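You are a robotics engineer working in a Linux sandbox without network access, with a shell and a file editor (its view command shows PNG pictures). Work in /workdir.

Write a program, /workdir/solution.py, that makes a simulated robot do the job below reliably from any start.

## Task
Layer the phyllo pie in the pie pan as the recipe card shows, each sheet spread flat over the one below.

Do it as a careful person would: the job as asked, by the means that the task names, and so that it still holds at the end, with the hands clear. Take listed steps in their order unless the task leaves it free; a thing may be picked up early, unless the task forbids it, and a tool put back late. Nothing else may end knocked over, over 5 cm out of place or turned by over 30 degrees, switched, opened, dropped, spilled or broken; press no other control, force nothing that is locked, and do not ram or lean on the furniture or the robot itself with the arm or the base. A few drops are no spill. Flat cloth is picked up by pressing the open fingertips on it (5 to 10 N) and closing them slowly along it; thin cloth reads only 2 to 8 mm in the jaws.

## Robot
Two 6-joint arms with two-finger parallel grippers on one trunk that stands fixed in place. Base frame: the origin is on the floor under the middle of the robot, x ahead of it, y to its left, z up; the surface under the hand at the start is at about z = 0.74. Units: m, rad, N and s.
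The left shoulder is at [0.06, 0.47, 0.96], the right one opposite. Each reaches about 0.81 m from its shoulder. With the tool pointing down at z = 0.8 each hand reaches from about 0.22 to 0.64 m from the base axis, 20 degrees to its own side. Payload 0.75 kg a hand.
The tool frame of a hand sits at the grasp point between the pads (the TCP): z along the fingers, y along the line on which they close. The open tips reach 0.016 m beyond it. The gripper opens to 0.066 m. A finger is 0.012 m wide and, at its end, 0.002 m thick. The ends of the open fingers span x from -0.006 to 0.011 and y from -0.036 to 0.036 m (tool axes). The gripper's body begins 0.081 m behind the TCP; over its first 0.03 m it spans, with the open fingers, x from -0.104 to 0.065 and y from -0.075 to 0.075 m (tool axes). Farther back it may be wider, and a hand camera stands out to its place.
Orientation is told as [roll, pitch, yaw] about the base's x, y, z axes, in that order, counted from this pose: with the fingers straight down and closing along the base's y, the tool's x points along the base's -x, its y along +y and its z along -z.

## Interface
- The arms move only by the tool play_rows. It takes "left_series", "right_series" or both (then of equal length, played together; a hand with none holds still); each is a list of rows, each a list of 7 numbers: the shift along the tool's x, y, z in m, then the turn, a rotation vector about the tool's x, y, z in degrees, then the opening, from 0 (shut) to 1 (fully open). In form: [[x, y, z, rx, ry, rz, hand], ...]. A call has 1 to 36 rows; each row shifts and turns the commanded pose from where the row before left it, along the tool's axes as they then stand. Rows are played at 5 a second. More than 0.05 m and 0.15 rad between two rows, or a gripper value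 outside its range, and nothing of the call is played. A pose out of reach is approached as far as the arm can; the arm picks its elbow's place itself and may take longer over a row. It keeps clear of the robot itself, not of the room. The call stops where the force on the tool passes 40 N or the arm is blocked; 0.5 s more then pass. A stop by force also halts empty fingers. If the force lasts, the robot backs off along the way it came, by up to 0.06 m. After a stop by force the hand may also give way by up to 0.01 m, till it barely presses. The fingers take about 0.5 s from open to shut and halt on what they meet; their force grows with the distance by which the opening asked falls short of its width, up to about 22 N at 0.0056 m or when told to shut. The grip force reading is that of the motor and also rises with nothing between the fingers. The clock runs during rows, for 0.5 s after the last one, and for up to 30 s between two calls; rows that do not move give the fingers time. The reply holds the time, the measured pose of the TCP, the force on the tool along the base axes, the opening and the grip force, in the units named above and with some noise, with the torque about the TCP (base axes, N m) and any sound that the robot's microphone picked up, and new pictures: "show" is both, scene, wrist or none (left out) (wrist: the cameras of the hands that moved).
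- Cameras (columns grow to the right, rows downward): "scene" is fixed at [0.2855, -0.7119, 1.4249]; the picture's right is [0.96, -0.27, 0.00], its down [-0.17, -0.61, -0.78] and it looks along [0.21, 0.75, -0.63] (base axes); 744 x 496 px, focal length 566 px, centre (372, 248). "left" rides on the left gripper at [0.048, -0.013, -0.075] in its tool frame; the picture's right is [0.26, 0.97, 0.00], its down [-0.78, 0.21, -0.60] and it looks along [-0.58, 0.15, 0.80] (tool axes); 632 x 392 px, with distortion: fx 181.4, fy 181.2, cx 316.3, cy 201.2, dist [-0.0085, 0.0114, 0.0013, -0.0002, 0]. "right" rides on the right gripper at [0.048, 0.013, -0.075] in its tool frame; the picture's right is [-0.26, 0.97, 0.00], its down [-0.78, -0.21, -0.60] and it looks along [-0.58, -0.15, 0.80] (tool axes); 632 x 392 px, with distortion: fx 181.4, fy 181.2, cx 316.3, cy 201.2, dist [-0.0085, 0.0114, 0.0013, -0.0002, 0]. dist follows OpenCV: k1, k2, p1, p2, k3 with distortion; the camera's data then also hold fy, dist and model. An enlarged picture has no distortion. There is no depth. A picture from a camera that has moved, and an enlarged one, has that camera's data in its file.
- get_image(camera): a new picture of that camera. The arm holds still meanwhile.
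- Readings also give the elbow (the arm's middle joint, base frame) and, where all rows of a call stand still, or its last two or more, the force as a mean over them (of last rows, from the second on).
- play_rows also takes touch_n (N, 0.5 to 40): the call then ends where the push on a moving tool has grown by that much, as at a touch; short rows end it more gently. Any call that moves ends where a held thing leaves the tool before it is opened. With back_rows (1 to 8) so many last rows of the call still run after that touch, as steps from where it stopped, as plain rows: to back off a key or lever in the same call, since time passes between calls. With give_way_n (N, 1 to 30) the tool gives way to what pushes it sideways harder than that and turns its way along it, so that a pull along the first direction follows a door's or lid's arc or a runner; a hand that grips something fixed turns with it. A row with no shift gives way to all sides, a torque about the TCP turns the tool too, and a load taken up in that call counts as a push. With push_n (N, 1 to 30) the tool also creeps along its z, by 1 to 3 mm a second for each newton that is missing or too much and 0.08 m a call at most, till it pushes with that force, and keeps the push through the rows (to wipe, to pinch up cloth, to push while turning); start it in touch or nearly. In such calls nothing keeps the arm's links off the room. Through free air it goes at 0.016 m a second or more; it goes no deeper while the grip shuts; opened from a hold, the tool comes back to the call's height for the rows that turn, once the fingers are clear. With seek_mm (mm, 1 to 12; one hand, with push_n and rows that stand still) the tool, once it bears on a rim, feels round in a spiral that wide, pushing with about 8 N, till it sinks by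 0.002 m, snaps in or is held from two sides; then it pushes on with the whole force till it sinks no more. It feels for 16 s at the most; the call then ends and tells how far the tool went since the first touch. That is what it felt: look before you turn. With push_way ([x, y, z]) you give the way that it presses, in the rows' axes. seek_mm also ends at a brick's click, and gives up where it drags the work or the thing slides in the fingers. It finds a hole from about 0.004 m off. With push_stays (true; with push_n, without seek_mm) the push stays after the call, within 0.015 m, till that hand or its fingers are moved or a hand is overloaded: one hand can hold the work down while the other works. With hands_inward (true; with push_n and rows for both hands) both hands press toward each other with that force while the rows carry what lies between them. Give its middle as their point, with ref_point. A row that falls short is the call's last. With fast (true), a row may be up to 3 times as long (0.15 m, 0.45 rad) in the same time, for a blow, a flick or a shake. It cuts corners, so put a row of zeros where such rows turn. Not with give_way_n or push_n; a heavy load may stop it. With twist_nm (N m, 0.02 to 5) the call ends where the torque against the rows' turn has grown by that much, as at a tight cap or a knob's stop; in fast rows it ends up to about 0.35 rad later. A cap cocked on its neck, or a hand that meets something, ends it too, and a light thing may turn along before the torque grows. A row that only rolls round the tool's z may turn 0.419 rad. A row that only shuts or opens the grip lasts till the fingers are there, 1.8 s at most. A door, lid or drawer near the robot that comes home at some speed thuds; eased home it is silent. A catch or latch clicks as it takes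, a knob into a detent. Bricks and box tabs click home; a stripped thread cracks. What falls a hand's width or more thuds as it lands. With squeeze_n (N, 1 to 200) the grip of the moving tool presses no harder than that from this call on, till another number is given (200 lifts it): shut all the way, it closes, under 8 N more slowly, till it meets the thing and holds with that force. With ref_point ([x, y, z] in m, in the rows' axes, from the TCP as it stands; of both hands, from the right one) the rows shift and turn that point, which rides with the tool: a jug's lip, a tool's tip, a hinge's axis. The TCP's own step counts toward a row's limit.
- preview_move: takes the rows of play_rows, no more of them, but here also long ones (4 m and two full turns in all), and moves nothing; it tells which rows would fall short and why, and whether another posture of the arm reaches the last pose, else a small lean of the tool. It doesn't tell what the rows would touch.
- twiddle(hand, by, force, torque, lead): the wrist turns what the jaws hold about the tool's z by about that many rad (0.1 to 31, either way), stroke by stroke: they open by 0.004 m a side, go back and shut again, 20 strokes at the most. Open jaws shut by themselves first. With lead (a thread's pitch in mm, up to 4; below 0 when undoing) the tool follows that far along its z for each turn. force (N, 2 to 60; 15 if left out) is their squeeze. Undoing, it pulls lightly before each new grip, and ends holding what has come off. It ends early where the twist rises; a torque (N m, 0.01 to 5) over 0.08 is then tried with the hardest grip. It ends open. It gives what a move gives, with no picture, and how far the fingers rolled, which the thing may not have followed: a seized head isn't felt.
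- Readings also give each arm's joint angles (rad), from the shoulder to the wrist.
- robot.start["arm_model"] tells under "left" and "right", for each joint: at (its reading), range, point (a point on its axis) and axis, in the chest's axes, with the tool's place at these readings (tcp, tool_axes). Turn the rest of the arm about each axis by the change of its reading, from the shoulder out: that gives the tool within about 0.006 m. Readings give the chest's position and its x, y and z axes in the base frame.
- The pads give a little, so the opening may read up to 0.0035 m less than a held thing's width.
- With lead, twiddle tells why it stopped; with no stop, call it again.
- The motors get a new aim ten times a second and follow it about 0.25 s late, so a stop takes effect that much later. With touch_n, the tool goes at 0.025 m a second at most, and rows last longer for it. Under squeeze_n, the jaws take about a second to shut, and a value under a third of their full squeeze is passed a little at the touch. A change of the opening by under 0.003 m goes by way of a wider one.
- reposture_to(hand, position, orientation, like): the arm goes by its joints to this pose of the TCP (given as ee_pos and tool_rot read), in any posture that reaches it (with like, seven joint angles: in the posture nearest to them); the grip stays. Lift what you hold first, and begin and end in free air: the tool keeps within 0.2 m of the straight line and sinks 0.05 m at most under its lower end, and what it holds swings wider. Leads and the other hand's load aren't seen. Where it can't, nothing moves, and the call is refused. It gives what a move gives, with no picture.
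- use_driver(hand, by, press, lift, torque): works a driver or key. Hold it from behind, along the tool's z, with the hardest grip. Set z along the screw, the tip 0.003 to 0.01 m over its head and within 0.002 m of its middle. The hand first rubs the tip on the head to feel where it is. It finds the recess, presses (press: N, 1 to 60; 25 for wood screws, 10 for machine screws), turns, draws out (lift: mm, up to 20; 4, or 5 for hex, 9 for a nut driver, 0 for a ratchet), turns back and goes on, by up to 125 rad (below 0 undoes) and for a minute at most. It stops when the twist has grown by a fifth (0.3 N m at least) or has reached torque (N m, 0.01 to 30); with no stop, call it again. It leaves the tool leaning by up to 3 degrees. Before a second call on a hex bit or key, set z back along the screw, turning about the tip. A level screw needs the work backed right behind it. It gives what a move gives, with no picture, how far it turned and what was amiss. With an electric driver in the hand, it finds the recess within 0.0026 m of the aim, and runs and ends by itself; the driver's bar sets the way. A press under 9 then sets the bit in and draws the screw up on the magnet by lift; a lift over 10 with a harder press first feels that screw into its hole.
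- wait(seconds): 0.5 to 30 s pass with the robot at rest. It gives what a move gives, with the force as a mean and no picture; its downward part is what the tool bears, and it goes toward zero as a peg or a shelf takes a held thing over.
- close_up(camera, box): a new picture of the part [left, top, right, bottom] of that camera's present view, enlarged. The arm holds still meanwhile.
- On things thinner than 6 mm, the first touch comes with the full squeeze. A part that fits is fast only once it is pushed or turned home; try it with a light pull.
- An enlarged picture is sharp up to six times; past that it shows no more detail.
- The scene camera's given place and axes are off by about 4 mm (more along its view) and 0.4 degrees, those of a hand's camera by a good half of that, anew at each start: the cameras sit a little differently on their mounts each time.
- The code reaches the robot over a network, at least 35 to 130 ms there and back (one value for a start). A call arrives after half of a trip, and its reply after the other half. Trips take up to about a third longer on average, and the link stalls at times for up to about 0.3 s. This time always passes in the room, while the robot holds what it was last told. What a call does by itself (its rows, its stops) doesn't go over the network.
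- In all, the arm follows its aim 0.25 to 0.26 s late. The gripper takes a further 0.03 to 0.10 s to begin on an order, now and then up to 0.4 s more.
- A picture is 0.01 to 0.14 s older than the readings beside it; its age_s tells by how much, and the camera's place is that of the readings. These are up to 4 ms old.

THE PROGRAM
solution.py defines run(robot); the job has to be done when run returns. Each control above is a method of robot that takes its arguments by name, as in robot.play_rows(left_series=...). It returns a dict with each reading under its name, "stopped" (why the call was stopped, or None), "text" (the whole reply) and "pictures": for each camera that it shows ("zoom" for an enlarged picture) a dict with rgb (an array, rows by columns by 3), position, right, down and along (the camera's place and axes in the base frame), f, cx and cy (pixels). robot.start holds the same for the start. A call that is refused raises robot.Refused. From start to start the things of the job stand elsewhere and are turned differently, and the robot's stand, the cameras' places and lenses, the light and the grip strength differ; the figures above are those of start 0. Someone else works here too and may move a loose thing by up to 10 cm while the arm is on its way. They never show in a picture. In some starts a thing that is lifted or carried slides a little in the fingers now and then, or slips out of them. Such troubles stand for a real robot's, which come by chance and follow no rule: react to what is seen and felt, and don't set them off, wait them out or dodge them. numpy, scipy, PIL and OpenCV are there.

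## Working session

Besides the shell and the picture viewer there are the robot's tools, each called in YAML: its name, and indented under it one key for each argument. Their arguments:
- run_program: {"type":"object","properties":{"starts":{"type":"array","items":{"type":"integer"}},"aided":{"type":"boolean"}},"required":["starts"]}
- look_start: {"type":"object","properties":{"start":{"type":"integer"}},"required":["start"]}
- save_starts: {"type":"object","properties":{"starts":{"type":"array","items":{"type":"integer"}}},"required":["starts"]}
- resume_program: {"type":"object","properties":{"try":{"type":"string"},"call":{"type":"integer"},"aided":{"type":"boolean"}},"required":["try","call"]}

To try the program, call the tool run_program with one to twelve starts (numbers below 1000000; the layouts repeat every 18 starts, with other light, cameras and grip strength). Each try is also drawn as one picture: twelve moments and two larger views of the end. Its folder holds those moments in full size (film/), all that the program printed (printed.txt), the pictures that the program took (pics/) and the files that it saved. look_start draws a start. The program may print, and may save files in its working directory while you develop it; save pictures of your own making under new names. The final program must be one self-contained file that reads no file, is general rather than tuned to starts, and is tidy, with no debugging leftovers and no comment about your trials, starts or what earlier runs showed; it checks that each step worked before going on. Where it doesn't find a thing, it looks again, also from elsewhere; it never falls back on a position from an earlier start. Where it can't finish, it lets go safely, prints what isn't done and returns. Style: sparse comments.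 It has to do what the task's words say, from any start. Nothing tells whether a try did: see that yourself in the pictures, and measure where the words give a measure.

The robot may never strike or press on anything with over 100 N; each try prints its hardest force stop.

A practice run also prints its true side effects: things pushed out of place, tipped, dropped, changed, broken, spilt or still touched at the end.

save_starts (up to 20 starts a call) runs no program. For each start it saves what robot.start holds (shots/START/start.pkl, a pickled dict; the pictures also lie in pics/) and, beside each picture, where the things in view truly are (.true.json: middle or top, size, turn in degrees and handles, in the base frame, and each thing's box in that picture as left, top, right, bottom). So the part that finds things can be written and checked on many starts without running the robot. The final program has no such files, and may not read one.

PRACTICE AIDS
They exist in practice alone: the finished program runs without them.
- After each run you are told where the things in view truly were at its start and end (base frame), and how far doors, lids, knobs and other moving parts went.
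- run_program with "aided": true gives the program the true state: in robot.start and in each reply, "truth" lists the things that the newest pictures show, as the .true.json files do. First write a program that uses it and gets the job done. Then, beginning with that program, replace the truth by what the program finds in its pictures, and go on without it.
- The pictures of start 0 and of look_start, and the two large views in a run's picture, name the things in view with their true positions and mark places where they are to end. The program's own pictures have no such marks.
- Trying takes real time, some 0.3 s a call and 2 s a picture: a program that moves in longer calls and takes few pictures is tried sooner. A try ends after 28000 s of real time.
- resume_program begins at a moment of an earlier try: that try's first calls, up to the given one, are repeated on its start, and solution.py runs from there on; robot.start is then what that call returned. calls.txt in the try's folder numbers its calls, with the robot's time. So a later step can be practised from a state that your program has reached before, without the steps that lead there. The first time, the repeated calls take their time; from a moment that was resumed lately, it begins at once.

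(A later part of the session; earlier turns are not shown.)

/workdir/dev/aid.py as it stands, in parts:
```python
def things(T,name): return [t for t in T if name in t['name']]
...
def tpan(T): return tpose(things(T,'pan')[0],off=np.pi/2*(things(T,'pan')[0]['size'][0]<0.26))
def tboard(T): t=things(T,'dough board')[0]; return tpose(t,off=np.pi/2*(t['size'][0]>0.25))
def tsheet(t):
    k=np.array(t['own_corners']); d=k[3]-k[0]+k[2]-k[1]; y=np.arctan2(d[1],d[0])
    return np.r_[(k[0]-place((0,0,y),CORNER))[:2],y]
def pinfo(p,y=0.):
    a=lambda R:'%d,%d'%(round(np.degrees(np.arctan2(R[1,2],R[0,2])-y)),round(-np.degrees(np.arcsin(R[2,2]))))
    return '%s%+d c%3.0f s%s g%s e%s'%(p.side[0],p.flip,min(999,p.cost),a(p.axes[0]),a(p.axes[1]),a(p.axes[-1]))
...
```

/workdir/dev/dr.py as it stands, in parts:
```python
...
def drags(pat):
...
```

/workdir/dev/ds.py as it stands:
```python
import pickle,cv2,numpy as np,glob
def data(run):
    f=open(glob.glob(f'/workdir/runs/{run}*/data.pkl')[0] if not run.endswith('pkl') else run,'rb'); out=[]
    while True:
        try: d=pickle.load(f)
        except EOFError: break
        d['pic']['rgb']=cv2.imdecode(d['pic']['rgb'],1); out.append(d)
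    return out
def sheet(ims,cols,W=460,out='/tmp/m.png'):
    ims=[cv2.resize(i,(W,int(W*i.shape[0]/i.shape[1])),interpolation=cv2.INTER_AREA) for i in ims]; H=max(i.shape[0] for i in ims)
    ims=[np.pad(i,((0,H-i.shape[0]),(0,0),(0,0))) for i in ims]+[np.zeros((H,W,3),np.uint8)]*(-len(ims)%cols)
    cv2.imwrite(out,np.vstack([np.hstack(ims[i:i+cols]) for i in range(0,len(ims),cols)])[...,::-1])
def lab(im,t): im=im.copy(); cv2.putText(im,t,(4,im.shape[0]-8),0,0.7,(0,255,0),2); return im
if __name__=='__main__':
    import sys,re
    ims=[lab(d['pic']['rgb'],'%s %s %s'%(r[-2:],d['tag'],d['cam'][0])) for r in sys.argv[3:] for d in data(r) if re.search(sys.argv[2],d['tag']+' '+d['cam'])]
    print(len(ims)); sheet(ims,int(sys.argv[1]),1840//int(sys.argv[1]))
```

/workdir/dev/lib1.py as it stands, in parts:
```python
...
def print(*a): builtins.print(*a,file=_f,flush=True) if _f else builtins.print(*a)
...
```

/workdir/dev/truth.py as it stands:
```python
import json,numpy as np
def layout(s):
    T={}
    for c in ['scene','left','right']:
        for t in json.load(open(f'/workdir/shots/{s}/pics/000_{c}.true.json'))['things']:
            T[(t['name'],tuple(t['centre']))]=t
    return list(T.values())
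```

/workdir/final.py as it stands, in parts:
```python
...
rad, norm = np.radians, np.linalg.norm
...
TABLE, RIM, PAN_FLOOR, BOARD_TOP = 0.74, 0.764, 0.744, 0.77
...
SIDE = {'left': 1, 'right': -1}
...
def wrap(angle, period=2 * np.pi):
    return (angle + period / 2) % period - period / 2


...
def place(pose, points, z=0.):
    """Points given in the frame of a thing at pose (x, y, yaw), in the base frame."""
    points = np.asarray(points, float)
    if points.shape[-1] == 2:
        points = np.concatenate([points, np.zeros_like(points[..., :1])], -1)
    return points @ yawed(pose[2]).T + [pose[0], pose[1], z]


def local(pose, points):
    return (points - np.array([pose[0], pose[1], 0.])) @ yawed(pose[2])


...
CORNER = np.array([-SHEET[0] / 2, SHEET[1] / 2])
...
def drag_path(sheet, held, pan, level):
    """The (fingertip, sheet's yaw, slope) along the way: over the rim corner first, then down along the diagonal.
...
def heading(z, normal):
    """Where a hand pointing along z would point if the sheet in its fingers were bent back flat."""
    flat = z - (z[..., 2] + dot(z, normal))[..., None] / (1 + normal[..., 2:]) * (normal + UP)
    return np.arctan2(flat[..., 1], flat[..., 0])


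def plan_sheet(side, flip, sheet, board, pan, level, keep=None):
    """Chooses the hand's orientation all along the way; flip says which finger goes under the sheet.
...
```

resume_program:
  try: "030_start42"
  call: 124
  aided: true

```text
start 42: the program ran to its end; ended at 433 s after 221 calls; force stops 0; side effects: pie feta is still touched; picture: runs/034_start42/film.png
truly, at the start (base frame, m): half phyllo sheet middle [0.429, -0.298, 0.77], its own corners [[0.354, -0.169, 0.763], [0.284, -0.333, 0.763], [0.506, -0.428, 0.77], [0.576, -0.264, 0.77]], 100% lying open; half phyllo sheet middle [0.443, -0.266, 0.77], its own corners [[0.368, -0.137, 0.762], [0.297, -0.301, 0.763], [0.52, -0.396, 0.771], [0.59, -0.232, 0.77]], 100% lying open; half phyllo sheet middle [0.457, -0.234, 0.77], its own corners [[0.381, -0.105, 0.762], [0.311, -0.268, 0.764], [0.533, -0.364, 0.771], [0.603, -0.2, 0.77]], 100% lying open; butter pat middle [0.442, 0.459, 0.745], turned -168.0 degrees; butter pat middle [0.336, 0.234, 0.745], turned -144.0 degrees; feta slice middle [0.513, 0.338, 0.753], turned 178.0 degrees; feta slice middle [0.306, 0.332, 0.745], turned -75.0 degrees; pie pan middle [0.418, 0.052, 0.752], turned -89.0 degrees; filling board middle [0.511, 0.304, 0.744], turned -94.0 degrees; dough board middle [0.461, -0.274, 0.755], turned -113.0 degrees
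truly, at the end (base frame, m): half phyllo sheet middle [0.428, -0.295, 0.769], its own corners [[0.355, -0.166, 0.758], [0.284, -0.329, 0.757], [0.504, -0.425, 0.77], [0.575, -0.262, 0.77]], 100% lying open; half phyllo sheet middle [0.427, 0.045, 0.75], its own corners [[0.297, 0.116, 0.75], [0.325, -0.058, 0.753], [0.558, -0.025, 0.744], [0.532, 0.15, 0.744]], 100% lying open; half phyllo sheet middle [0.41, 0.031, 0.745], its own corners [[0.289, 0.119, 0.748], [0.289, -0.058, 0.752], [0.532, -0.054, 0.756], [0.531, 0.12, 0.744]], 100% lying open; butter pat middle [0.473, 0.04, 0.749], turned -180.0 degrees; butter pat middle [0.371, 0.016, 0.749], turned -166.0 degrees; feta slice middle [0.513, 0.338, 0.753], turned 178.0 degrees; feta slice middle [0.373, 0.096, 0.775], turned -90.0 degrees; pie pan middle [0.418, 0.052, 0.752], turned -89.0 degrees; filling board middle [0.511, 0.304, 0.744], turned -94.0 degrees; recipe card middle [0.77, 0.14, 0.873], turned -90.0 degrees; dough board middle [0.461, -0.274, 0.755], turned -113.0 degrees
```

```bash
cd /workdir; cat runs/034_start42/log.txt
```

```text
at [-51, 6] h 1 drop 0 z 760 tilt 0 feta moved [0, 0] sheets [[0, 0], [0, 0]]
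at [-53, 4] h 3 drop 2 z 760 tilt 0 feta moved [0, 0] sheets [[0, 0], [0, 0]]
at [-52, -1] h 1 drop 2 z 760 tilt 0 feta moved [0, -1] sheets [[0, 0], [0, 0]]
at [-47, 0] h 3 drop 3 z 760 tilt 0 feta moved [0, -1] sheets [[0, -1], [0, 0]]
     then [[1, -5], [1, -3]]
at [-51, -3] h -1 drop 0 z 760 tilt 0 feta moved [0, 0] sheets [[-2, 3], [0, 0]]
at [-46, 0] h 1 drop 2 z 760 tilt 0 feta moved [1, 0] sheets [[3, -2], [0, 0]]
at [-51, 3] h 3 drop 5 z 760 tilt 0 feta moved [1, 0] sheets [[2, -2], [0, 0]]
at [-50, -2] h -3 drop 0 z 760 tilt 0 feta moved [0, 0] sheets [[-1, 0], [0, 0]]
at [-54, -1] h 6 drop 7 z 760 tilt 0 feta moved [0, -1] sheets [[2, -1], [0, 0]]
at [-54, -4] h 6 drop 7 z 760 tilt 1 feta moved [3, -5] sheets [[4, -4], [0, 0]]
     then [[-1, -3], [0, 1]]
at [-46, -4] h 9 drop 10 z 760 tilt 2 feta moved [-1, -7] sheets [[-2, -4], [0, 0]]
at [-49, 5] h 9 drop 14 z 756 tilt 14 feta moved [0, 5] sheets [[1, -3], [0, 0]]
     then [[3, 9], [0, 0]]
at [-39, 52] h 1 drop 5 z 750 tilt 0 feta moved [0, -1] sheets [[-1, 1], [0, 0]]
at [-44, 47] h 3 drop 6 z 750 tilt 0 feta moved [0, -1] sheets [[0, 0], [0, 0]]
at [-49, 55] h 6 drop 8 z 750 tilt 0 feta moved [0, 0] sheets [[0, 1], [0, 0]]
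at [-45, 46] h 9 drop 11 z 750 tilt 0 feta moved [0, 0] sheets [[1, 0], [0, 0]]
at [-43, 53] h 1 drop 5 z 750 tilt 0 feta moved [0, 0] sheets [[0, 1], [0, 0]]
     then [[-1, -8], [0, -6]]
at [-43, 55] h 3 drop 6 z 750 tilt 0 feta moved [0, 0] sheets [[0, 0], [0, 0]]
at [-49, 50] h 6 drop 10 z 750 tilt 0 feta moved [0, 0] sheets [[1, -1], [0, 0]]
at [-47, 47] h 9 drop 11 z 750 tilt 0 feta moved [0, 0] sheets [[1, 0], [0, 0]]
     then [[0, 5], [0, 2]]
end t 433
```

```bash
cd /workdir; cat dev/d2.py dev/t10.py; python dev/d2.py 030_start51 030_start41 2>&1 | cut -c1-220; grep -v "^zz" runs/030_start51/rows.txt | grep -E "look|drag" | cut -c1-130
```

```text
exec(open('/workdir/dev/dr.py').read().split("if __name__")[0])
def flat(R,flip):
    n=-flip*R[:,1]; ax=np.cross(n,UP); a=np.arctan2(norm(ax),n[2]); z=turn(unit(ax)*a)@R[:,2]
    return np.degrees(np.arctan2(z[1],z[0])),np.degrees(a),np.degrees(np.arctan2(n[1],n[0]))
for d in drags(sys.argv[1]):
    P=d['plan']; pan=tpan(d['T']) if things(d['T'],'pan') else d['pan']; out=[]; f0=None
    for r in d['rec'][:-1]:
        if r['K'] is None: continue
        K=r['K']; az,tilt,nd=flat(r['R'],P.flip); e=K[2]-K[0]; y=np.degrees(np.arctan2(e[1],e[0]))+36.3
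        if f0 is None: f0=az-y
        out.append('%3.0f/%3.0f'%(az-f0-np.degrees(pan[2]),y-np.degrees(pan[2])))
    print('%d/%d %s%+d sk%4.0f'%(d['n'],d['i'],P.side[0],P.flip,f0),' '.join(out))
exec(open('/workdir/dev/off.py').read())
import multiprocessing as mp
def tw(P,st): a=np.degrees([heading(R[:,2],-P.flip*R[:,1])-s[1] for R,s in zip(P.axes[1:],st)]); return a[0],wrap(a-a[0],360)
def one(n):
    T=layout(n); pan,board=tpan(T),tboard(T); out=[]
    S=sorted([tsheet(t) for t in things(T,'sheet')],key=lambda s:-local(board,place(s,(0,0)))[1]); 
    for i in (0,2):
        s=np.r_[place(board,(-0.019,0.035-0.035*i))[:2],board[2]]; lv=PAN_FLOOR+0.012*i; t=time.time()
        PP=sorted((plan_sheet(a,f,s,board,pan,lv) for a in SIDE for f in(1,-1)),key=lambda p:p.cost); st=drag_path(s,CORNER+(0.018,-0.016),pan,lv); P=PP[0]; a0,a=tw(P,st)
        out.append('%2d/%d %s a%4.0f mid %3.0f..%2.0f end %s | %s%+d %3.0f'%(n,i,pinfo(P,s[2]),a0,a.min(),a.max(),a[-3:].round().astype(int),PP[1].side[0],PP[1].flip,PP[1].cost))
    return '\n'.join(out)+' %.1fs'%(time.time()-t)
if __name__=='__main__':
    with mp.Pool(2) as p:
        for x in p.imap(one,range(18)): print(x)
51/0 l+1 sk -72  10/ 10 -29/-35 -14/-34  -8/-12  -7/ -7  -7/ -6
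51/1 r+1 sk  18  16/ 16 -21/  3  -6/ 18   1/ 20   2/ 19   2/ 20
51/2 r+1 sk  -7  24/ 24  -7/  1   9/ 17  21/ 19  21/ 23  21/ 22
   look p OK sup 0.94 err -3,6,-1 pan -3,6,-1 tw [-1.2 -0.8 -0.1] sh [ 1  4 -2]
   look s OK sup 0.90 err -2,5,-0 pan -3,5,-0 tw [ 0.9 -0.1  0.5] sh [-1  3  1]
   look s OK sup 0.90 err -2,6,-0 pan -3,5,-0 tw [-0.  -0.8  0.7] sh [-1  2  0]
19 06drag l 24 t31.2 p [472 -17 890] F [-9  6  1] w 1.6 gf 7.2 ask 0.00 
21 06drag l 14 t34.7 p [452 112 879] F [ 6 -2 -2] w 1.6 gf 6.8 ask 0.00 
23 06drag l 11 t37.5 p [380 165 820] F [2 0 2] w 1.6 gf 7.0 ask 0.00 
25 06drag l 4 t39.0 p [349 163 788] F [ 4 -2 -3] w 1.6 gf 7.0 ask 0.00 
27 06drag l 6 t41.0 p [356 192 804] F [ 3 -2 -4] w 19.7 gf 0.2 ask 0.30 
29 06drag l 7 t43.1 p [357 193 904] F [-1 -1 -3] w 19.7 gf 0.1 ask 0.30 
   look b OK sup 0.84 err 0,3,1 pan -4,8,-0 tw [-1.2 -0.8  0.5] sh [3 2 1]
   look b OK sup 0.76 err 1,3,-0 pan -3,8,-0 tw [-1.3 -0.9  0.8] sh [3 1 1]
   look b OK sup 0.87 err -3,4,0 pan -3,7,-0 tw [-1.3 -0.8  0.3] sh [-2  1  1]
   look b OK sup 0.62 err -4,5,0 pan -3,7,-0 tw [-0.9 -0.4  0.4] sh [-1  2  0]
   look p OK sup 0.88 err -5,9,0 pan -5,9,0 tw [-0.5  2.3  1.5] sh [ 5 -1 -3]
   look s OK sup 0.92 err -2,8,0 pan -5,9,0 tw [0.3 2.2 1.4] sh [-1 -1  0]
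   look s OK sup 0.86 err -2,8,0 pan -3,9,-0 tw [0.8 2.8 1.6] sh [ 0 -1  0]
85 22drag r 24 t140.0 p [455 -47 894] F [-3 -5  1] w 1.5 gf 7.0 ask 0.00 
87 22drag r 17 t144.1 p [435  97 884] F [ 4  9 -2] w 1.5 gf 6.9 ask 0.00 
89 22drag r 11 t147.0 p [366 153 824] F [-2 -5  3] w 1.5 gf 7.1 ask 0.00 
91 22drag r 4 t148.5 p [335 154 790] F [-2 -7  3] w 1.5 gf 7.0 ask 0.00 
93 22drag r 6 t150.4 p [309 136 808] F [ 2  8 -4] w 19.6 gf 0.0 ask 0.30 
95 22drag r 7 t152.5 p [310 139 912] F [ 0  2 -2] w 19.6 gf 0.1 ask 0.30 
   look f OK sup 0.91 err 2,6,-1 pan -1,9,-0 tw [0.9 1.  1.2] sh [-1  3 -1]
   look f OK sup 0.87 err 3,6,-1 pan -1,9,-0 tw [1.8 1.5 1.1] sh [ 0  3 -1]
   look f OK sup 0.89 err 1,5,0 pan -1,8,-0 tw [ 0.8 -2.2  0.1] sh [1 5 1]
   look f OK sup 0.85 err 1,6,0 pan -1,7,-0 tw [ 1.3 -2.2  0.4] sh [ 1  7 -1]
   look p OK sup 0.75 err -1,9,-0 pan -1,9,-0 tw [0.8 3.1 1.6] sh [ 3  0 -1]
   look s OK sup 0.93 err -3,6,-0 pan -2,9,-0 tw [0.5 2.2 1.4] sh [ 3 -2  1]
   look s OK sup 0.88 err -4,6,-0 pan -2,9,-1 tw [1.1 2.4 1.6] sh [ 3 -1  1]
151 38drag r 25 t250.2 p [457 -59 888] F [-3 -6  1] w 1.5 gf 7.0 ask 0.00 
153 38drag r 17 t254.4 p [432 103 890] F [ 5 10 -3] w 1.5 gf 7.6 ask 0.00 
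155 38drag r 11 t257.3 p [365 154 834] F [-1 -9  2] w 1.5 gf 7.5 ask 0.00 
157 38drag r 4 t258.8 p [336 154 801] F [-3 -9  2] w 1.5 gf 7.0 ask 0.00 
159 38drag r 6 t260.7 p [309 139 819] F [ 1 10 -4] w 19.5 gf 0.1 ask 0.30 
161 38drag r 7 t262.8 p [309 142 922] F [ 1  2 -2] w 19.5 gf 0.0 ask 0.30 
```

```bash
cd /workdir; cat dev/dr.py | head -30; python dev/d2.py 025 2>&1 | cut -c1-220; echo; python dev/d2.py 030 2>&1 | cut -c1-220
```

```text
exec(open('/workdir/dev/off.py').read())
import pickle,glob
def drags(pat):
    out=[]
    for f in sorted(glob.glob('/workdir/runs/%s*/drag.pkl'%pat)):
        fh=open(f,'rb'); n=int(f.split('start')[1].split('/')[0]); i=0
        while True:
            try: d=pickle.load(fh)
            except EOFError: break
            d['n'],d['i'],d['plan']=n,i,Plan(*d['plan']); i+=1; out.append(d)
    return out
def draw(d,k=620):
    im=np.full((int(0.62*k),int(0.85*k),3),255,np.uint8)
    px=lambda P:np.int32(np.stack([(0.33-np.asarray(P)[...,1])*k,(0.78-np.asarray(P)[...,0])*k],-1))
    rect=lambda pose,s:place(pose,np.array(s)/2*[(1,1),(1,-1),(-1,-1),(-1,1)])
    pan=tpan(d['T']) if things(d['T'],'pan') else d['pan']
    cv2.polylines(im,[px(rect(pan,PAN)),px(rect(d['board'],BOARD))],True,(150,150,150),2)
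    cv2.polylines(im,[px(np.array(d['plan'].tips))],False,(255,0,0),1)
    R=[r for r in d['rec'] if r.get('K') is not None]
    for j,r in enumerate(R):
        c=(0,0,0) if j==len(R)-1 else [(0,160,0),(0,0,255),(200,0,200)][j%3]
        cv2.polylines(im,[px(r['K'])],True,c,1+(j==len(R)-1),cv2.LINE_AA); cv2.circle(im,tuple(px(r['tip']).tolist()),3,c,-1); cv2.circle(im,tuple(px(r['K'][2]).tolist()),3,c,1)
    return lab(im,'%d/%d %s%+d'%(d['n'],d['i'],d['plan'].side[0],d['plan'].flip))
if __name__=='__main__':
    D=drags(sys.argv[1]); print(len(D))
    if len(sys.argv)>2: D=[d for d in D if '%d/%d'%(d['n'],d['i']) in sys.argv[2:]]
    mont([draw(d) for d in D],4,460)
36/0 r+1 sk -11 -18/-18 -23/-28  -7/-11  -2/  2  -1/  3  -1/  3
36/1 r+1 sk -10 -19/-19 -24/-31  -7/-14  -2/ -2  -1/ -1  -1/ -0
36/2 r+1 sk -11 -18/-18 -23/-21  -6/ -5  -1/  1   0/  3   0/  2
37/0 l+1 sk -58  -8/ -8 -22/-27 -11/-22  -1/ -3  -2/  6  -2/  5
37/1 l+1 sk -65 -10/-10 -22/-42  -6/-20  -1/-10  -1/ -5  -1/ -5
37/2 l+1 sk -72 -10/-10 -23/-43 -13/-29  -3/-15  -4/ -7  -4/ -7
38/0 r+1 sk  -2 -20/-20 -21/-33  -6/-19  -1/ -8   1/ -1   1/ -2
38/1 r+1 sk -11 -20/-20 -24/-26  -8/-18  -4/ -2  -2/  0  -2/  1
38/2 r+1 sk -12 -18/-18 -22/-14  -6/ -3  -2/  0  -1/  3  -0/  4
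39/0 r-1 sk -17  15/ 15 -20/-56  -5/-50  -0/-26  -0/ -9   0/ -8
39/1 r+1 sk -18  16/ 16 -20/-15  -4/ -4  -0/  1   1/  2   1/  2
39/2 r+1 sk -14  12/ 12 -24/-19  -9/ -5  -5/ -3  -5/ -1  -4/ -0
40/0 l+1 sk -64   8/  8 -22/-22  -6/-11  -0/ -1  -1/  3  -2/  3
40/1 l+1 sk -64   9/  9 -21/-21  -5/-16  -0/ -3  -1/ -2  -1/ -2
40/2 l+1 sk -67  11/ 11 -18/-16  -3/ -5   3/  0   2/  1   2/  1
41/0 r+1 sk   3  -3/ -3 -28/-20 -11/ -2  -5/  1  -5/  1  -4/  1
41/1 r+1 sk   3  -5/ -5 -29/-25 -13/ -8  -6/ -1  -5/ -0  -5/ -1
41/2 r+1 sk -36  -0/ -0 -19/-33   2/ -6   5/ -4   5/ -6   6/ -7
42/0 r+1 sk  -0 -24/-24 -21/-30  -8/-16  -1/ -2   3/ -1   2/ -1
42/1 l+1 sk -34 -24/-24 -23/-28  -8/-14  -0/  1  -0/  3  -0/  3
42/2 r+1 sk  -4 -26/-26 -24/-36  -5/-18  -2/ -4  -2/ -4  -2/ -3
43/0 r+1 sk -12  11/ 11 -17/ -3  -3/  2   1/  4   1/  2   1/  5
43/1 r+1 sk -16  10/ 10 -19/-11  -4/ -0  -1/ -1   1/  2   1/  3
43/2 r+1 sk -12  11/ 11 -16/ -5  -3/  1   2/ -1  -0/ -0  -1/  2
44/0 r-1 sk -14   4/  4 -16/ -8  -1/  5   3/  7   4/  6   4/  5
45/0 l-1 sk -16 -12/-12 -17/-19  -1/ -8   3/  3   3/  4   3/  4
45/1 l+1 sk -62 -15/-15 -21/-23 -11/-28  -0/ -4  -1/  0  -2/  0
45/2 l+1 sk -63 -16/-16 -21/-29 -11/-19  -0/  3  -2/  1  -2/  1
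47/0 r+1 sk  -3  14/ 14 -18/-10  -3/ -1   2/  5   2/  5   2/  6
47/1 r+1 sk  -5  13/ 13 -17/-19  -2/ -5   3/  1   3/  4   3/  5
47/2 r-1 sk -11  15/ 15 -16/-23  -1/-12   5/  4   5/  7   5/  7
48/0 l-1 sk -34 -15/-15 -18/-15  -7/ -3   0/ 19  -1/ 12  -0/ 10
48/1 l+1 sk -67 -12/-12 -18/-24  -2/-13   2/ -3   1/ -1   1/ -1
48/2 l+1 sk -60 -15/-15 -20/-27  -5/-16   1/ -2  -0/ -2  -0/ -2

39/0 r+1 sk -12  16/ 16 -20/-15  -5/  2  -1/  2  -0/  8   0/  8
39/1 r+1 sk -17  15/ 15 -20/ -9  -5/  1  -1/ -0  -0/ 15   0/ 15
39/2 r+1 sk -16  15/ 15 -21/-15  -6/  0  -2/ -4  -1/  1  -0/ -1
41/0 r+1 sk   2  -3/ -3 -27/-19 -10/ -4  -4/ -2  -4/  1  -4/  1
41/1 r+1 sk  -0  -4/ -4 -28/-51 -14/-50  -9/-24  -8/-10  -8/-11
41/2 r+1 sk  -2  -3/ -3 -27/-33 -14/-10  -8/ -1  -6/  1  -6/  1
42/0 r+1 sk  15 -25/-25 -22/-33  -9/-20   1/ -3  -1/ -3  -2/  1
42/1 l+1 sk -61 -24/-24 -20/-34  -4/-12   2/  0   1/  5   1/  4
42/2 l+1 sk -61 -25/-25 -20/-40  -5/-19   2/ -5   1/  3   1/  4
43/0 r+1 sk -16  11/ 11 -17/-14  -3/ -4   5/ -0   2/ -2   1/ -0
43/1 r+1 sk -16  10/ 10 -18/-18  -2/ -0   4/ -1   1/  1   1/  2
43/2 r+1 sk -13  12/ 12 -17/ -7  -2/  6   3/  3   6/  7   6/  6
44/0 r+1 sk -15  -1/ -1 -22/-19  -7/ -5  -2/  0  -1/ -1  -1/ -2
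44/1 r+1 sk -15  -1/ -1 -21/-13  -7/ -5  -1/  3  -1/  5  -0/  5
44/2 r+1 sk -14  -1/ -1 -22/-25  -7/ -8  -1/ -4  -1/ -0  -0/  0
46/0 l-1 sk   2 -13/-13 -19/-25  -3/ -5   1/ -0   1/  4   0/  5
46/1 l-1 sk  -6 -12/-12 -18/-21  -3/-10   1/  2   2/  8   2/  8
46/2 l+1 sk -51 -15/-15 -21/-31 -10/-23  -5/ -3  -5/ -0  -5/  0
48/0 l-1 sk -36 -13/-13 -16/-12  -6/ -8   1/  3   1/ 13   1/ 12
48/1 l+1 sk -65 -15/-15 -21/-35  -5/-14  -0/ -8  -2/ -3  -2/ -3
48/2 l+1 sk -79 -12/-12 -17/-27  -5/-19   5/ -1   4/  5   4/  5
49/0 l-1 sk -22  20/ 20 -12/ -4  -2/  4   1/  4   1/  7   1/  7
49/1 l+1 sk -38   8/  8 -33/-40 -18/-37 -12/-17 -13/-12 -13/-11
49/2 l+1 sk -58  11/ 11 -27/-36 -16/-40  -7/-16  -8/-10  -9/ -9
50/0 l-1 sk -16   4/  4 -17/-24  -1/-13   2/  1   3/ 10   3/ 10
50/1 l+1 sk -57  -0/ -0 -22/-21 -12/-26  -1/ -6  -2/ -2  -2/ -2
50/2 l+1 sk -58   0/  0 -16/-18 -11/-22  -1/ -5  -1/ -0  -1/  0
51/0 l+1 sk -72  10/ 10 -29/-35 -14/-34  -8/-12  -7/ -7  -7/ -6
51/1 r+1 sk  18  16/ 16 -21/  3  -6/ 18   1/ 20   2/ 19   2/ 20
51/2 r+1 sk  -7  24/ 24  -7/  1   9/ 17  21/ 19  21/ 23  21/ 22
52/0 l+1 sk -61  -0/ -0 -17/-40  -2/-20   5/ -3   4/  1   4/  1
52/1 l+1 sk -59 -11/-11 -25/-57 -16/-52  -4/-27  -6/-18  -6/-16
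52/2 l+1 sk -69  -0/ -0 -15/ -7  -5/-20   6/ -1   4/  6   4/  6
53/0 r+1 sk -33   2/  2 -23/-22  -8/ -6   1/ -2   2/  4   2/  4
53/1 r+1 sk -38   2/  2 -22/-30  -6/ -9   1/ -4   2/  1   2/  1
53/2 r+1 sk -37   1/  1 -22/-23  -6/ -6   0/ -2   2/  1   1/  2
```

```bash
cd /workdir; cat > dev/d5.py <<'E'
exec(open('/workdir/dev/dr.py').read().split("if __name__")[0])
for d in [x for a in sys.argv[1:] for x in drags(a)]:
    P=d['plan']; r=d['rec'][0]
    if r['K'] is None: continue
    S=[np.array(t['own_corners']) for t in things(d['T'],'sheet') if 'own_corners' in t]
    K0=min(S,key=lambda K:norm(K-r['K'])); s=tsheet(dict(own_corners=K0)); dK=((local(s,r['K'])-local(s,K0))*1e3).round().astype(int)
    tip=(local(s,r['tip'])[:2]-CORNER)*1e3
    print('%d/%d'%(d['n'],d['i']),pinfo(P,s[2]),'A',dK[0],'B',dK[1,:2],'C',dK[2,:2],'D',dK[3,:2],'tip',tip.round(),'w%.1f'%(r['w']*1e3),'on board',(local(d['board'],place(s,(0,0)))[:2]*1e3).round(),'%.0f'%np.degrees(s[2]-d['board'][2]), 'Az %d'%(K0[0,2]*1e3))
E
python dev/d5.py 025 030
```

```text
36/0 r+1 c  6 s6,45 g-2,40 e14,40 A [ 1 -7 36] B [-2  2] C [-1  4] D [-3  4] tip [25. -8.] w1.4 on board [-24.  37.] 0 Az 762
36/1 r+1 c  4 s-10,40 g-2,40 e14,35 A [ 5 -6 42] B [-2  3] C [-1  4] D [-3  5] tip [ 25. -14.] w1.7 on board [-24.   4.] 0 Az 761
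36/2 r+1 c  4 s-10,40 g-2,40 e14,35 A [ 3 -9 39] B [7 1] C [-1  6] D [-4  6] tip [ 25. -12.] w1.5 on board [-24. -32.] 0 Az 762
37/0 l+1 c 55 s-50,58 g-66,51 e-58,40 A [  6 -11  43] B [8 0] C [-8 -2] D [-5 -2] tip [ 14. -20.] w1.7 on board [-15.  41.] 0 Az 762
37/1 l+1 c  8 s-74,45 g-74,40 e-66,45 A [12 -2 39] B [-3  2] C [-3 -1] D [0 0] tip [  9. -25.] w1.5 on board [-17.   7.] 0 Az 762
37/2 l+1 c  7 s-74,40 g-82,35 e-74,30 A [11 -2 39] B [-5  5] C [-4 -5] D [ 3 -5] tip [ 11. -23.] w1.4 on board [-18. -29.] 0 Az 762
38/0 r+1 c  5 s4,35 g4,30 e28,40 A [ 3 -5 37] B [-3  2] C [-2  0] D [-2  2] tip [ 23. -12.] w1.6 on board [-19.  43.] 2 Az 762
38/1 r+1 c  4 s-19,35 g-3,40 e13,35 A [ 5 -8 43] B [-4  1] C [-2  2] D [-4  2] tip [ 19. -16.] w1.6 on board [-17.   9.] 1 Az 761
38/2 r+1 c  4 s-19,35 g-3,40 e13,35 A [  3 -10  40] B [ 4 -1] C [2 6] D [-3  6] tip [ 16. -16.] w1.4 on board [-17. -27.] 1 Az 760
39/0 r-1 c  7 s-11,40 g-11,40 e-27,40 A [ 4 -8 42] B [-5  3] C [-4 -1] D [-2 -2] tip [23. -7.] w1.2 on board [-18.  34.] 2 Az 762
39/1 r+1 c  7 s-19,40 g-11,40 e-27,35 A [ 4 -7 39] B [-2  2] C [-2  5] D [-4  5] tip [21. -9.] w1.5 on board [-16.  -2.] 0 Az 764
39/2 r+1 c  8 s-19,40 g-11,40 e-27,40 A [ 5 -3 34] B [2 3] C [-12  -8] D [-2 -8] tip [ 19. -10.] w1.4 on board [-15. -35.] 1 Az 764
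40/0 l+1 c 12 s-74,51 g-74,45 e-82,40 A [11 -6 45] B [-4  5] C [-4 -1] D [ 0 -1] tip [ 24. -17.] w1.6 on board [-25.  32.] -0 Az 762
40/1 l+1 c 10 s-65,45 g-73,45 e-81,40 A [ 7 -7 42] B [-4  5] C [-5  4] D [-5  4] tip [ 25. -14.] w1.5 on board [-29.  -4.] -1 Az 765
40/2 l+1 c 13 s-65,40 g-73,40 e-81,40 A [ 2 -6 41] B [-3  2] C [0 7] D [-5  8] tip [ 27. -15.] w1.5 on board [-31. -37.] -1 Az 762
41/0 r+1 c 76 s-91,51 g45,73 e5,40 A [12 -3 37] B [-20   6] C [-21 -13] D [ -6 -14] tip [  9. -19.] w1.5 on board [-14.  37.] 2 Az 762
41/1 r+1 c 85 s-84,58 g44,73 e4,35 A [10 -4 34] B [-22   3] C [-22 -19] D [ -6 -19] tip [  7. -19.] w1.4 on board [-13.   3.] 0 Az 761
41/2 r+1 c 69 s-84,58 g-36,73 e-28,51 A [15 -9 37] B [-9  4] C [-8  1] D [-7  1] tip [  7. -21.] w1.4 on board [-12. -31.] 0 Az 765
42/0 r+1 c 17 s14,35 g6,30 e54,65 A [ 3 -4 34] B [-2  1] C [-2  1] D [-1  2] tip [30. -8.] w1.7 on board [-27.  36.] -0 Az 762
42/1 l+1 c 10 s-26,45 g-34,40 e-10,65 A [ 5 -7 40] B [-3  4] C [-1  3] D [-2  2] tip [ 24. -15.] w1.5 on board [-24.   4.] -1 Az 763
42/2 r+1 c 14 s-10,40 g-2,30 e38,65 A [ 4 -4 36] B [-9 13] C [-10  -7] D [ 0 -8] tip [ 26. -13.] w1.2 on board [-25. -30.] 0 Az 759
43/0 r+1 c 23 s-58,51 g-2,51 e-2,65 A [ 7 -9 36] B [-3 -2] C [-3 -3] D [-3 -2] tip [ 16. -16.] w1.6 on board [-18.  35.] 0 Az 762
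43/1 r+1 c 19 s-10,58 g-10,45 e-10,65 A [ 8 -5 40] B [-5  4] C [-3 -1] D [-1 -2] tip [ 23. -12.] w1.4 on board [-18.   1.] 0 Az 763
43/2 r+1 c 15 s-10,51 g-2,45 e-10,58 A [ 5 -8 39] B [-4  2] C [-2  6] D [-4  5] tip [24. -9.] w1.3 on board [-21. -33.] -1 Az 764
44/0 r-1 c  4 s-10,35 g-2,40 e-2,40 A [  1 -14  38] B [18 -3] C [ 2 16] D [-11  15] tip [ 30. -14.] w1.5 on board [-30.  39.] 0 Az 762
45/0 l-1 c 11 s-1,45 g-9,45 e7,45 A [ 4 -7 41] B [10  1] C [-5 10] D [-10  10] tip [29. -1.] w1.3 on board [-28.  29.] -1 Az 762
45/1 l+1 c  9 s-56,51 g-72,45 e-56,35 A [ 3 -5 35] B [-13  21] C [-15  -1] D [-8 -2] tip [19. -9.] w1.6 on board [-29.  -5.] -1 Az 764
45/2 l+1 c 12 s-72,40 g-72,40 e-56,35 A [ 5 -5 35] B [-10  16] C [-12  -6] D [-3 -6] tip [ 20. -13.] w1.5 on board [-29. -40.] -2 Az 765
47/0 r+1 c 10 s-2,40 g6,35 e-2,45 A [ 4 -4 36] B [6 2] C [0 6] D [-4  6] tip [16. -4.] w1.4 on board [-11.  30.] 0 Az 762
47/1 r+1 c 11 s-3,35 g5,40 e-3,45 A [ 3 -7 36] B [-3  0] C [-1  2] D [-3  3] tip [17. -4.] w1.0 on board [-11.  -2.] 1 Az 763
47/2 r-1 c  8 s-3,35 g-3,30 e-11,40 A [  4 -16  36] B [ 4 -3] C [5 4] D [0 3] tip [22. -7.] w1.1 on board [-17. -34.] 0 Az 764
48/0 l-1 c 22 s-2,58 g-34,51 e-18,73 A [10 -3 37] B [-1  6] C [-2  4] D [1 3] tip [24. -3.] w1.5 on board [-17.  34.] 0 Az 762
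48/1 l+1 c 12 s-67,58 g-75,45 e-59,35 A [ 6 -7 43] B [1 1] C [-1  7] D [-5  7] tip [ 16. -20.] w1.3 on board [-20.   1.] 1 Az 760
48/2 l+1 c  6 s-67,40 g-67,40 e-51,35 A [ 5 -3 35] B [-4  4] C [-3  0] D [0 0] tip [ 14. -18.] w1.2 on board [-22. -34.] 1 Az 762
39/0 r+1 c  8 s-12,40 g-4,40 e-20,40 A [ 5 -5 40] B [-2  3] C [-2  5] D [-3  4] tip [21. -7.] w1.6 on board [-15.  34.] 2 Az 762
39/1 r+1 c  7 s-19,40 g-11,40 e-27,35 A [-1  0  6] B [-1  0] C [0 0] D [0 0] tip [19. 27.] w1.6 on board [-15. -37.] 1 Az 763
39/2 r+1 c  8 s-19,40 g-11,40 e-27,35 A [ 6 -4 37] B [-3  3] C [-2  1] D [0 1] tip [21. -8.] w2.0 on board [-15. -36.] 1 Az 763
41/0 r+1 c 70 s-91,51 g45,73 e5,40 A [11 -4 36] B [-20   5] C [-21 -13] D [ -8 -14] tip [  8. -20.] w1.7 on board [-14.  38.] 2 Az 762
41/1 r+1 c 70 s-84,58 g36,73 e-4,35 A [ 9 -4 33] B [-21   4] C [-19 -15] D [ -7 -15] tip [  7. -21.] w1.7 on board [-14.   4.] 1 Az 764
41/2 r+1 c 72 s-84,58 g36,73 e-4,30 A [12 -5 34] B [-18   4] C [-16 -10] D [ -6 -10] tip [ 10. -21.] w1.6 on board [-14. -31.] 0 Az 766
42/0 r+1 c 26 s14,35 g22,30 e62,58 A [ 7 -1 36] B [4 4] C [-4  2] D [0 1] tip [29. -7.] w1.9 on board [-27.  36.] -0 Az 762
42/1 l+1 c 19 s-66,45 g-66,40 e-42,45 A [ 1 -7 42] B [-4  2] C [-4  2] D [-6  3] tip [ 14. -20.] w1.7 on board [-22.   3.] -0 Az 760
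42/2 l+1 c 13 s-50,40 g-66,35 e-42,45 A [ 1 -4 40] B [-7  1] C [-4  0] D [-4  1] tip [ 14. -20.] w1.6 on board [-25. -31.] -0 Az 758
43/0 r+1 c 27 s-58,51 g-10,40 e-10,65 A [ 2 -3 35] B [-3  0] C [-3  2] D [-4  2] tip [ 16. -16.] w1.7 on board [-18.  35.] 0 Az 762
43/1 r+1 c 26 s-58,45 g-10,40 e-10,65 A [ 5 -6 36] B [-3  0] C [-2  1] D [-3  1] tip [ 14. -15.] w1.3 on board [-17.   2.] 0 Az 763
43/2 r+1 c 21 s-2,51 g-2,45 e-2,58 A [  5 -10  38] B [1 1] C [ 2 11] D [-5 10] tip [23. -8.] w1.6 on board [-21. -32.] -1 Az 765
44/0 r+1 c  5 s-9,40 g-9,40 e-9,40 A [ 4 -5 40] B [-4  4] C [-4  2] D [-2  1] tip [ 26. -11.] w1.6 on board [-27.  36.] -0 Az 762
44/1 r+1 c  4 s-17,35 g-9,35 e-9,35 A [ 2 -7 36] B [-2  1] C [-1  3] D [-2  2] tip [ 26. -11.] w1.6 on board [-28.   3.] -2 Az 764
44/2 r+1 c  4 s-17,35 g-9,35 e-9,35 A [ 2 -5 37] B [-4  1] C [-3  0] D [-3  1] tip [ 26. -11.] w1.8 on board [-27. -35.] -1 Az 762
46/0 l-1 c  6 s-9,40 g7,30 e23,40 A [ 7 -3 39] B [-1  2] C [ 0 -1] D [ 3 -2] tip [27. -0.] w1.0 on board [-26.  28.] -2 Az 762
46/1 l-1 c  5 s-9,35 g-1,30 e15,35 A [ 4 -4 36] B [-2  3] C [-2 -2] D [ 2 -2] tip [24. -4.] w1.7 on board [-23.  -4.] -0 Az 761
46/2 l+1 c  8 s-57,40 g-57,35 e-49,40 A [ 4 -4 33] B [4 1] C [-11  -7] D [-3 -7] tip [ 20. -13.] w1.6 on board [-26. -36.] -1 Az 763
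48/0 l-1 c 31 s5,51 g-35,51 e-19,73 A [ 9 -4 34] B [ 0 13] C [-1  9] D [-1  8] tip [24. -2.] w1.9 on board [-16.  33.] 0 Az 762
48/1 l+1 c 12 s-74,58 g-74,45 e-58,35 A [ 5 -6 40] B [-9  3] C [-8 -3] D [-3 -3] tip [ 10. -23.] w1.7 on board [-20.   1.] 1 Az 761
48/2 l+1 c  6 s-67,40 g-83,30 e-67,30 A [ 2 -6 34] B [1 0] C [3 9] D [-4  9] tip [ 15. -18.] w1.7 on board [-22. -34.] 1 Az 761
49/0 l-1 c 18 s-18,58 g-18,40 e-34,51 A [ 11 -10  38] B [ 3 -2] C [ 3 -4] D [ 5 -4] tip [ 24. -13.] w1.7 on board [-17.  36.] 0 Az 762
49/1 l+1 c 15 s-57,51 g-57,58 e-73,40 A [16  0 37] B [-28  15] C [-34 -33] D [  0 -37] tip [ 13. -16.] w1.5 on board [-19.   0.] -1 Az 765
49/2 l+1 c 13 s-65,45 g-73,45 e-89,35 A [11 -1 33] B [-20   7] C [-19 -19] D [  0 -19] tip [ 17. -19.] w1.3 on board [-23. -32.] -3 Az 766
50/0 l-1 c  7 s-1,45 g-9,40 e-9,40 A [  4 -14  38] B [ 1 -2] C [2 0] D [0 1] tip [23. -2.] w1.7 on board [-19.  28.] -1 Az 762
50/1 l+1 c  8 s-73,40 g-65,40 e-65,35 A [ 2 -4 36] B [4 2] C [-13  -3] D [-6 -4] tip [ 19. -14.] w1.6 on board [-27.  -5.] -1 Az 763
50/2 l+1 c  8 s-58,45 g-66,40 e-66,35 A [ 2 -3 35] B [-10  14] C [-10   0] D [-5 -1] tip [ 22. -12.] w1.7 on board [-28. -39.] -0 Az 762
51/0 l+1 c 47 s-90,51 g-90,40 e-106,40 A [12 -7 36] B [-20   2] C [-22 -28] D [  0 -29] tip [ 13. -17.] w1.6 on board [-18.  32.] -0 Az 762
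51/1 r+1 c 60 s-74,58 g62,65 e14,35 A [ 13 -10  37] B [-1  3] C [-1  1] D [0 2] tip [ 13. -13.] w1.5 on board [-19.  -4.] -1 Az 764
51/2 r+1 c 58 s-74,51 g14,51 e6,35 A [  3 -32  50] B [  9 -18] C [13  5] D [-5  4] tip [ 12. -14.] w1.5 on board [-18. -38.] 1 Az 753
52/0 l+1 c 13 s-60,51 g-68,51 e-60,40 A [  6 -10  45] B [-3  0] C [-2  4] D [-5  4] tip [ 30. -10.] w2.0 on board [-32.  31.] 2 Az 762
52/1 l+1 c 11 s-52,45 g-76,45 e-68,35 A [18 -3 26] B [-14   2] C [-18 -25] D [  2 -27] tip [25. -4.] w0.7 on board [-26.  -2.] -0 Az 768
52/2 l+1 c 16 s-60,45 g-76,45 e-68,30 A [  3 -10  43] B [-4  2] C [-3  5] D [-6  5] tip [31. -8.] w1.4 on board [-30. -36.] 0 Az 763
53/0 r+1 c  7 s-36,51 g-28,45 e-28,45 A [ 2 -9 37] B [-1 -2] C [-1  4] D [-5  3] tip [ 16. -21.] w1.6 on board [-13.  44.] 2 Az 762
53/1 r+1 c  9 s-44,45 g-36,40 e-36,51 A [ 0 -8 35] B [-1 -3] C [0 1] D [-2  0] tip [ 11. -18.] w1.7 on board [-13.  11.] 3 Az 759
53/2 r+1 c  8 s-43,45 g-35,40 e-35,45 A [ 2 -7 33] B [-2 -1] C [-1  2] D [-3  2] tip [ 13. -19.] w1.6 on board [-16. -26.] 1 Az 762
```

```bash
cd /workdir; cat > dev/t20.py <<'E'
exec(open('/workdir/dev/off.py').read())
import multiprocessing as mp
def tw(P,st): a=np.degrees([heading(R[:,2],-P.flip*R[:,1])-s[1] for R,s in zip(P.axes[1:],st)]); return a[0],wrap(a-a[0],360)
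def one(n):
    T=layout(n); pan,board=tpan(T),tboard(T); out=['L%d pan %s %.0f board %s %.0f'%(n,(pan[:2]*1e3).round(),np.degrees(pan[2]),(board[:2]*1e3).round(),np.degrees(board[2]))]
    for i in (0,1,2):
        s=np.r_[place(board,(-0.019,0.035-0.035*i))[:2],board[2]]; lv=PAN_FLOOR+0.006*i
        PP=sorted((plan_sheet(a,f,s,board,pan,lv) for a in SIDE for f in(1,-1)),key=lambda p:p.cost); st=drag_path(s,CORNER+(0.018,-0.016),pan,lv)
        if PP[0].cost>float(sys.argv[1]): out.append('   %d A%s '%(i,(place(s,CORNER)[:2]*1e3).round())+' | '.join('%s d%d'%(pinfo(P,s[2]),tw(P,st)[1][-1]) for P in PP[:3]))
    return '\n'.join(out)
if __name__=='__main__':
    with mp.Pool(2) as p:
        for x in p.imap(one,range(18)): print(x)
E
time python dev/t20.py 14
```

```text
L0 pan [462.  -2.] 1 board [ 457. -302.] -19
L1 pan [414.  84.] -5 board [ 402. -225.] -13
   0 A[293. -73.] l+1 c 16 s-34,58 g-66,51 e-58,40 d-2 | r+1 c 41 s-34,58 g46,51 e54,51 d1 | l-1 c 75 s-90,58 g-66,45 e-66,65 d0
L2 pan [455. -34.] 0 board [ 484. -360.] -21
L3 pan [516. -31.] 2 board [ 526. -343.] 17
L4 pan [451.  83.] -2 board [ 463. -220.] 7
L5 pan [472. -52.] 0 board [ 405. -327.] 2
   0 A[ 261. -208.] r+1 c 25 s-82,58 g-2,73 e-18,40 d0 | l+1 c 81 s-90,40 g-74,40 e-74,40 d1 | r-1 c134 s-66,58 g-18,73 e-26,45 d1
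   1 A[ 262. -243.] r+1 c 32 s-82,58 g-2,73 e-18,35 d1 | r-1 c136 s-66,58 g-18,73 e-26,40 d1 | l+1 c215 s-82,30 g-82,30 e-82,35 d2
   2 A[ 263. -278.] r+1 c 32 s-82,58 g-2,73 e-18,35 d1 | r-1 c141 s-66,58 g-18,73 e-26,40 d1 | l+1 c601 s-82,25 g-74,30 e-74,35 d2
L6 pan [418.  52.] 1 board [ 462. -274.] -23
   0 A[ 382. -105.] r+1 c 26 s14,35 g22,30 e62,58 d0 | r-1 c 31 s14,35 g54,35 e78,35 d0 | l-1 c 32 s6,40 g-34,45 e-10,58 d0
L7 pan [434.  39.] 6 board [ 476. -277.] 17
   0 A[ 306. -199.] r+1 c 26 s-58,45 g-10,40 e-10,65 d1 | l+1 c 41 s-82,40 g-82,40 e-90,40 d2 | r-1 c 52 s14,58 g6,35 e6,58 d0
   1 A[ 316. -233.] r+1 c 25 s-50,45 g-10,40 e-10,65 d1 | r-1 c 49 s6,58 g6,35 e6,58 d0 | l+1 c199 s-74,25 g-82,30 e-90,35 d3
   2 A[ 326. -266.] r+1 c 23 s-10,51 g-10,40 e-10,65 d1 | r-1 c 52 s-10,51 g-10,40 e-10,65 d1 | l+1 c558 s-74,25 g-82,25 e-90,35 d4
L8 pan [506. -39.] -2 board [ 544. -324.] -3
L9 pan [492.  47.] 1 board [ 446. -244.] -12
L10 pan [534.  85.] -7 board [ 503. -235.] -19
L11 pan [472.  32.] 2 board [ 538. -291.] 15
L12 pan [400. 123.] 0 board [ 438. -176.] -14
   0 A[332. -22.] l-1 c 31 s6,51 g-34,51 e-18,73 d0 | r+1 c 49 s14,45 g46,30 e78,51 d3 | l+1 c 60 s14,45 g-74,40 e-58,40 d1
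L13 pan [450. 163.] -4 board [ 489. -146.] 16
   0 A[320. -65.] l+1 c 16 s-66,51 g-58,58 e-74,40 d0 | l-1 c 18 s-26,58 g-18,40 e-34,51 d1 | r+1 c197 s14,58 g78,58 e38,35 d6
   1 A[330. -99.] l+1 c 15 s-58,51 g-58,58 e-74,35 d0 | l-1 c 20 s-26,51 g-26,40 e-42,51 d2 | r+1 c177 s14,58 g78,58 e38,30 d9
L14 pan [509.  73.] -8 board [ 470. -233.] -6
L15 pan [444.  71.] -4 board [ 440. -260.] 13
   0 A[ 276. -171.] l+1 c 17 s-82,51 g-90,40 e-106,40 d0 | r+1 c 52 s-82,51 g22,58 e6,40 d9 | r-1 c159 s-74,58 g22,58 e6,40 d9
   1 A[ 284. -205.] r+1 c 38 s-74,51 g22,51 e6,40 d6 | l+1 c 88 s-82,40 g-90,35 e-106,35 d0 | r-1 c145 s-66,58 g22,51 e6,40 d6
   2 A[ 291. -239.] r+1 c 42 s-66,51 g14,45 e6,45 d7 | r-1 c151 s-58,58 g14,45 e6,40 d9 | l+1 c218 s-74,25 g-82,30 e-98,35 d1
L16 pan [483.  81.] 2 board [ 434. -237.] 0
L17 pan [412. -73.] -6 board [ 442. -380.] -6
real	0m41.832s
user	0m50.596s
sys	0m28.890s
```

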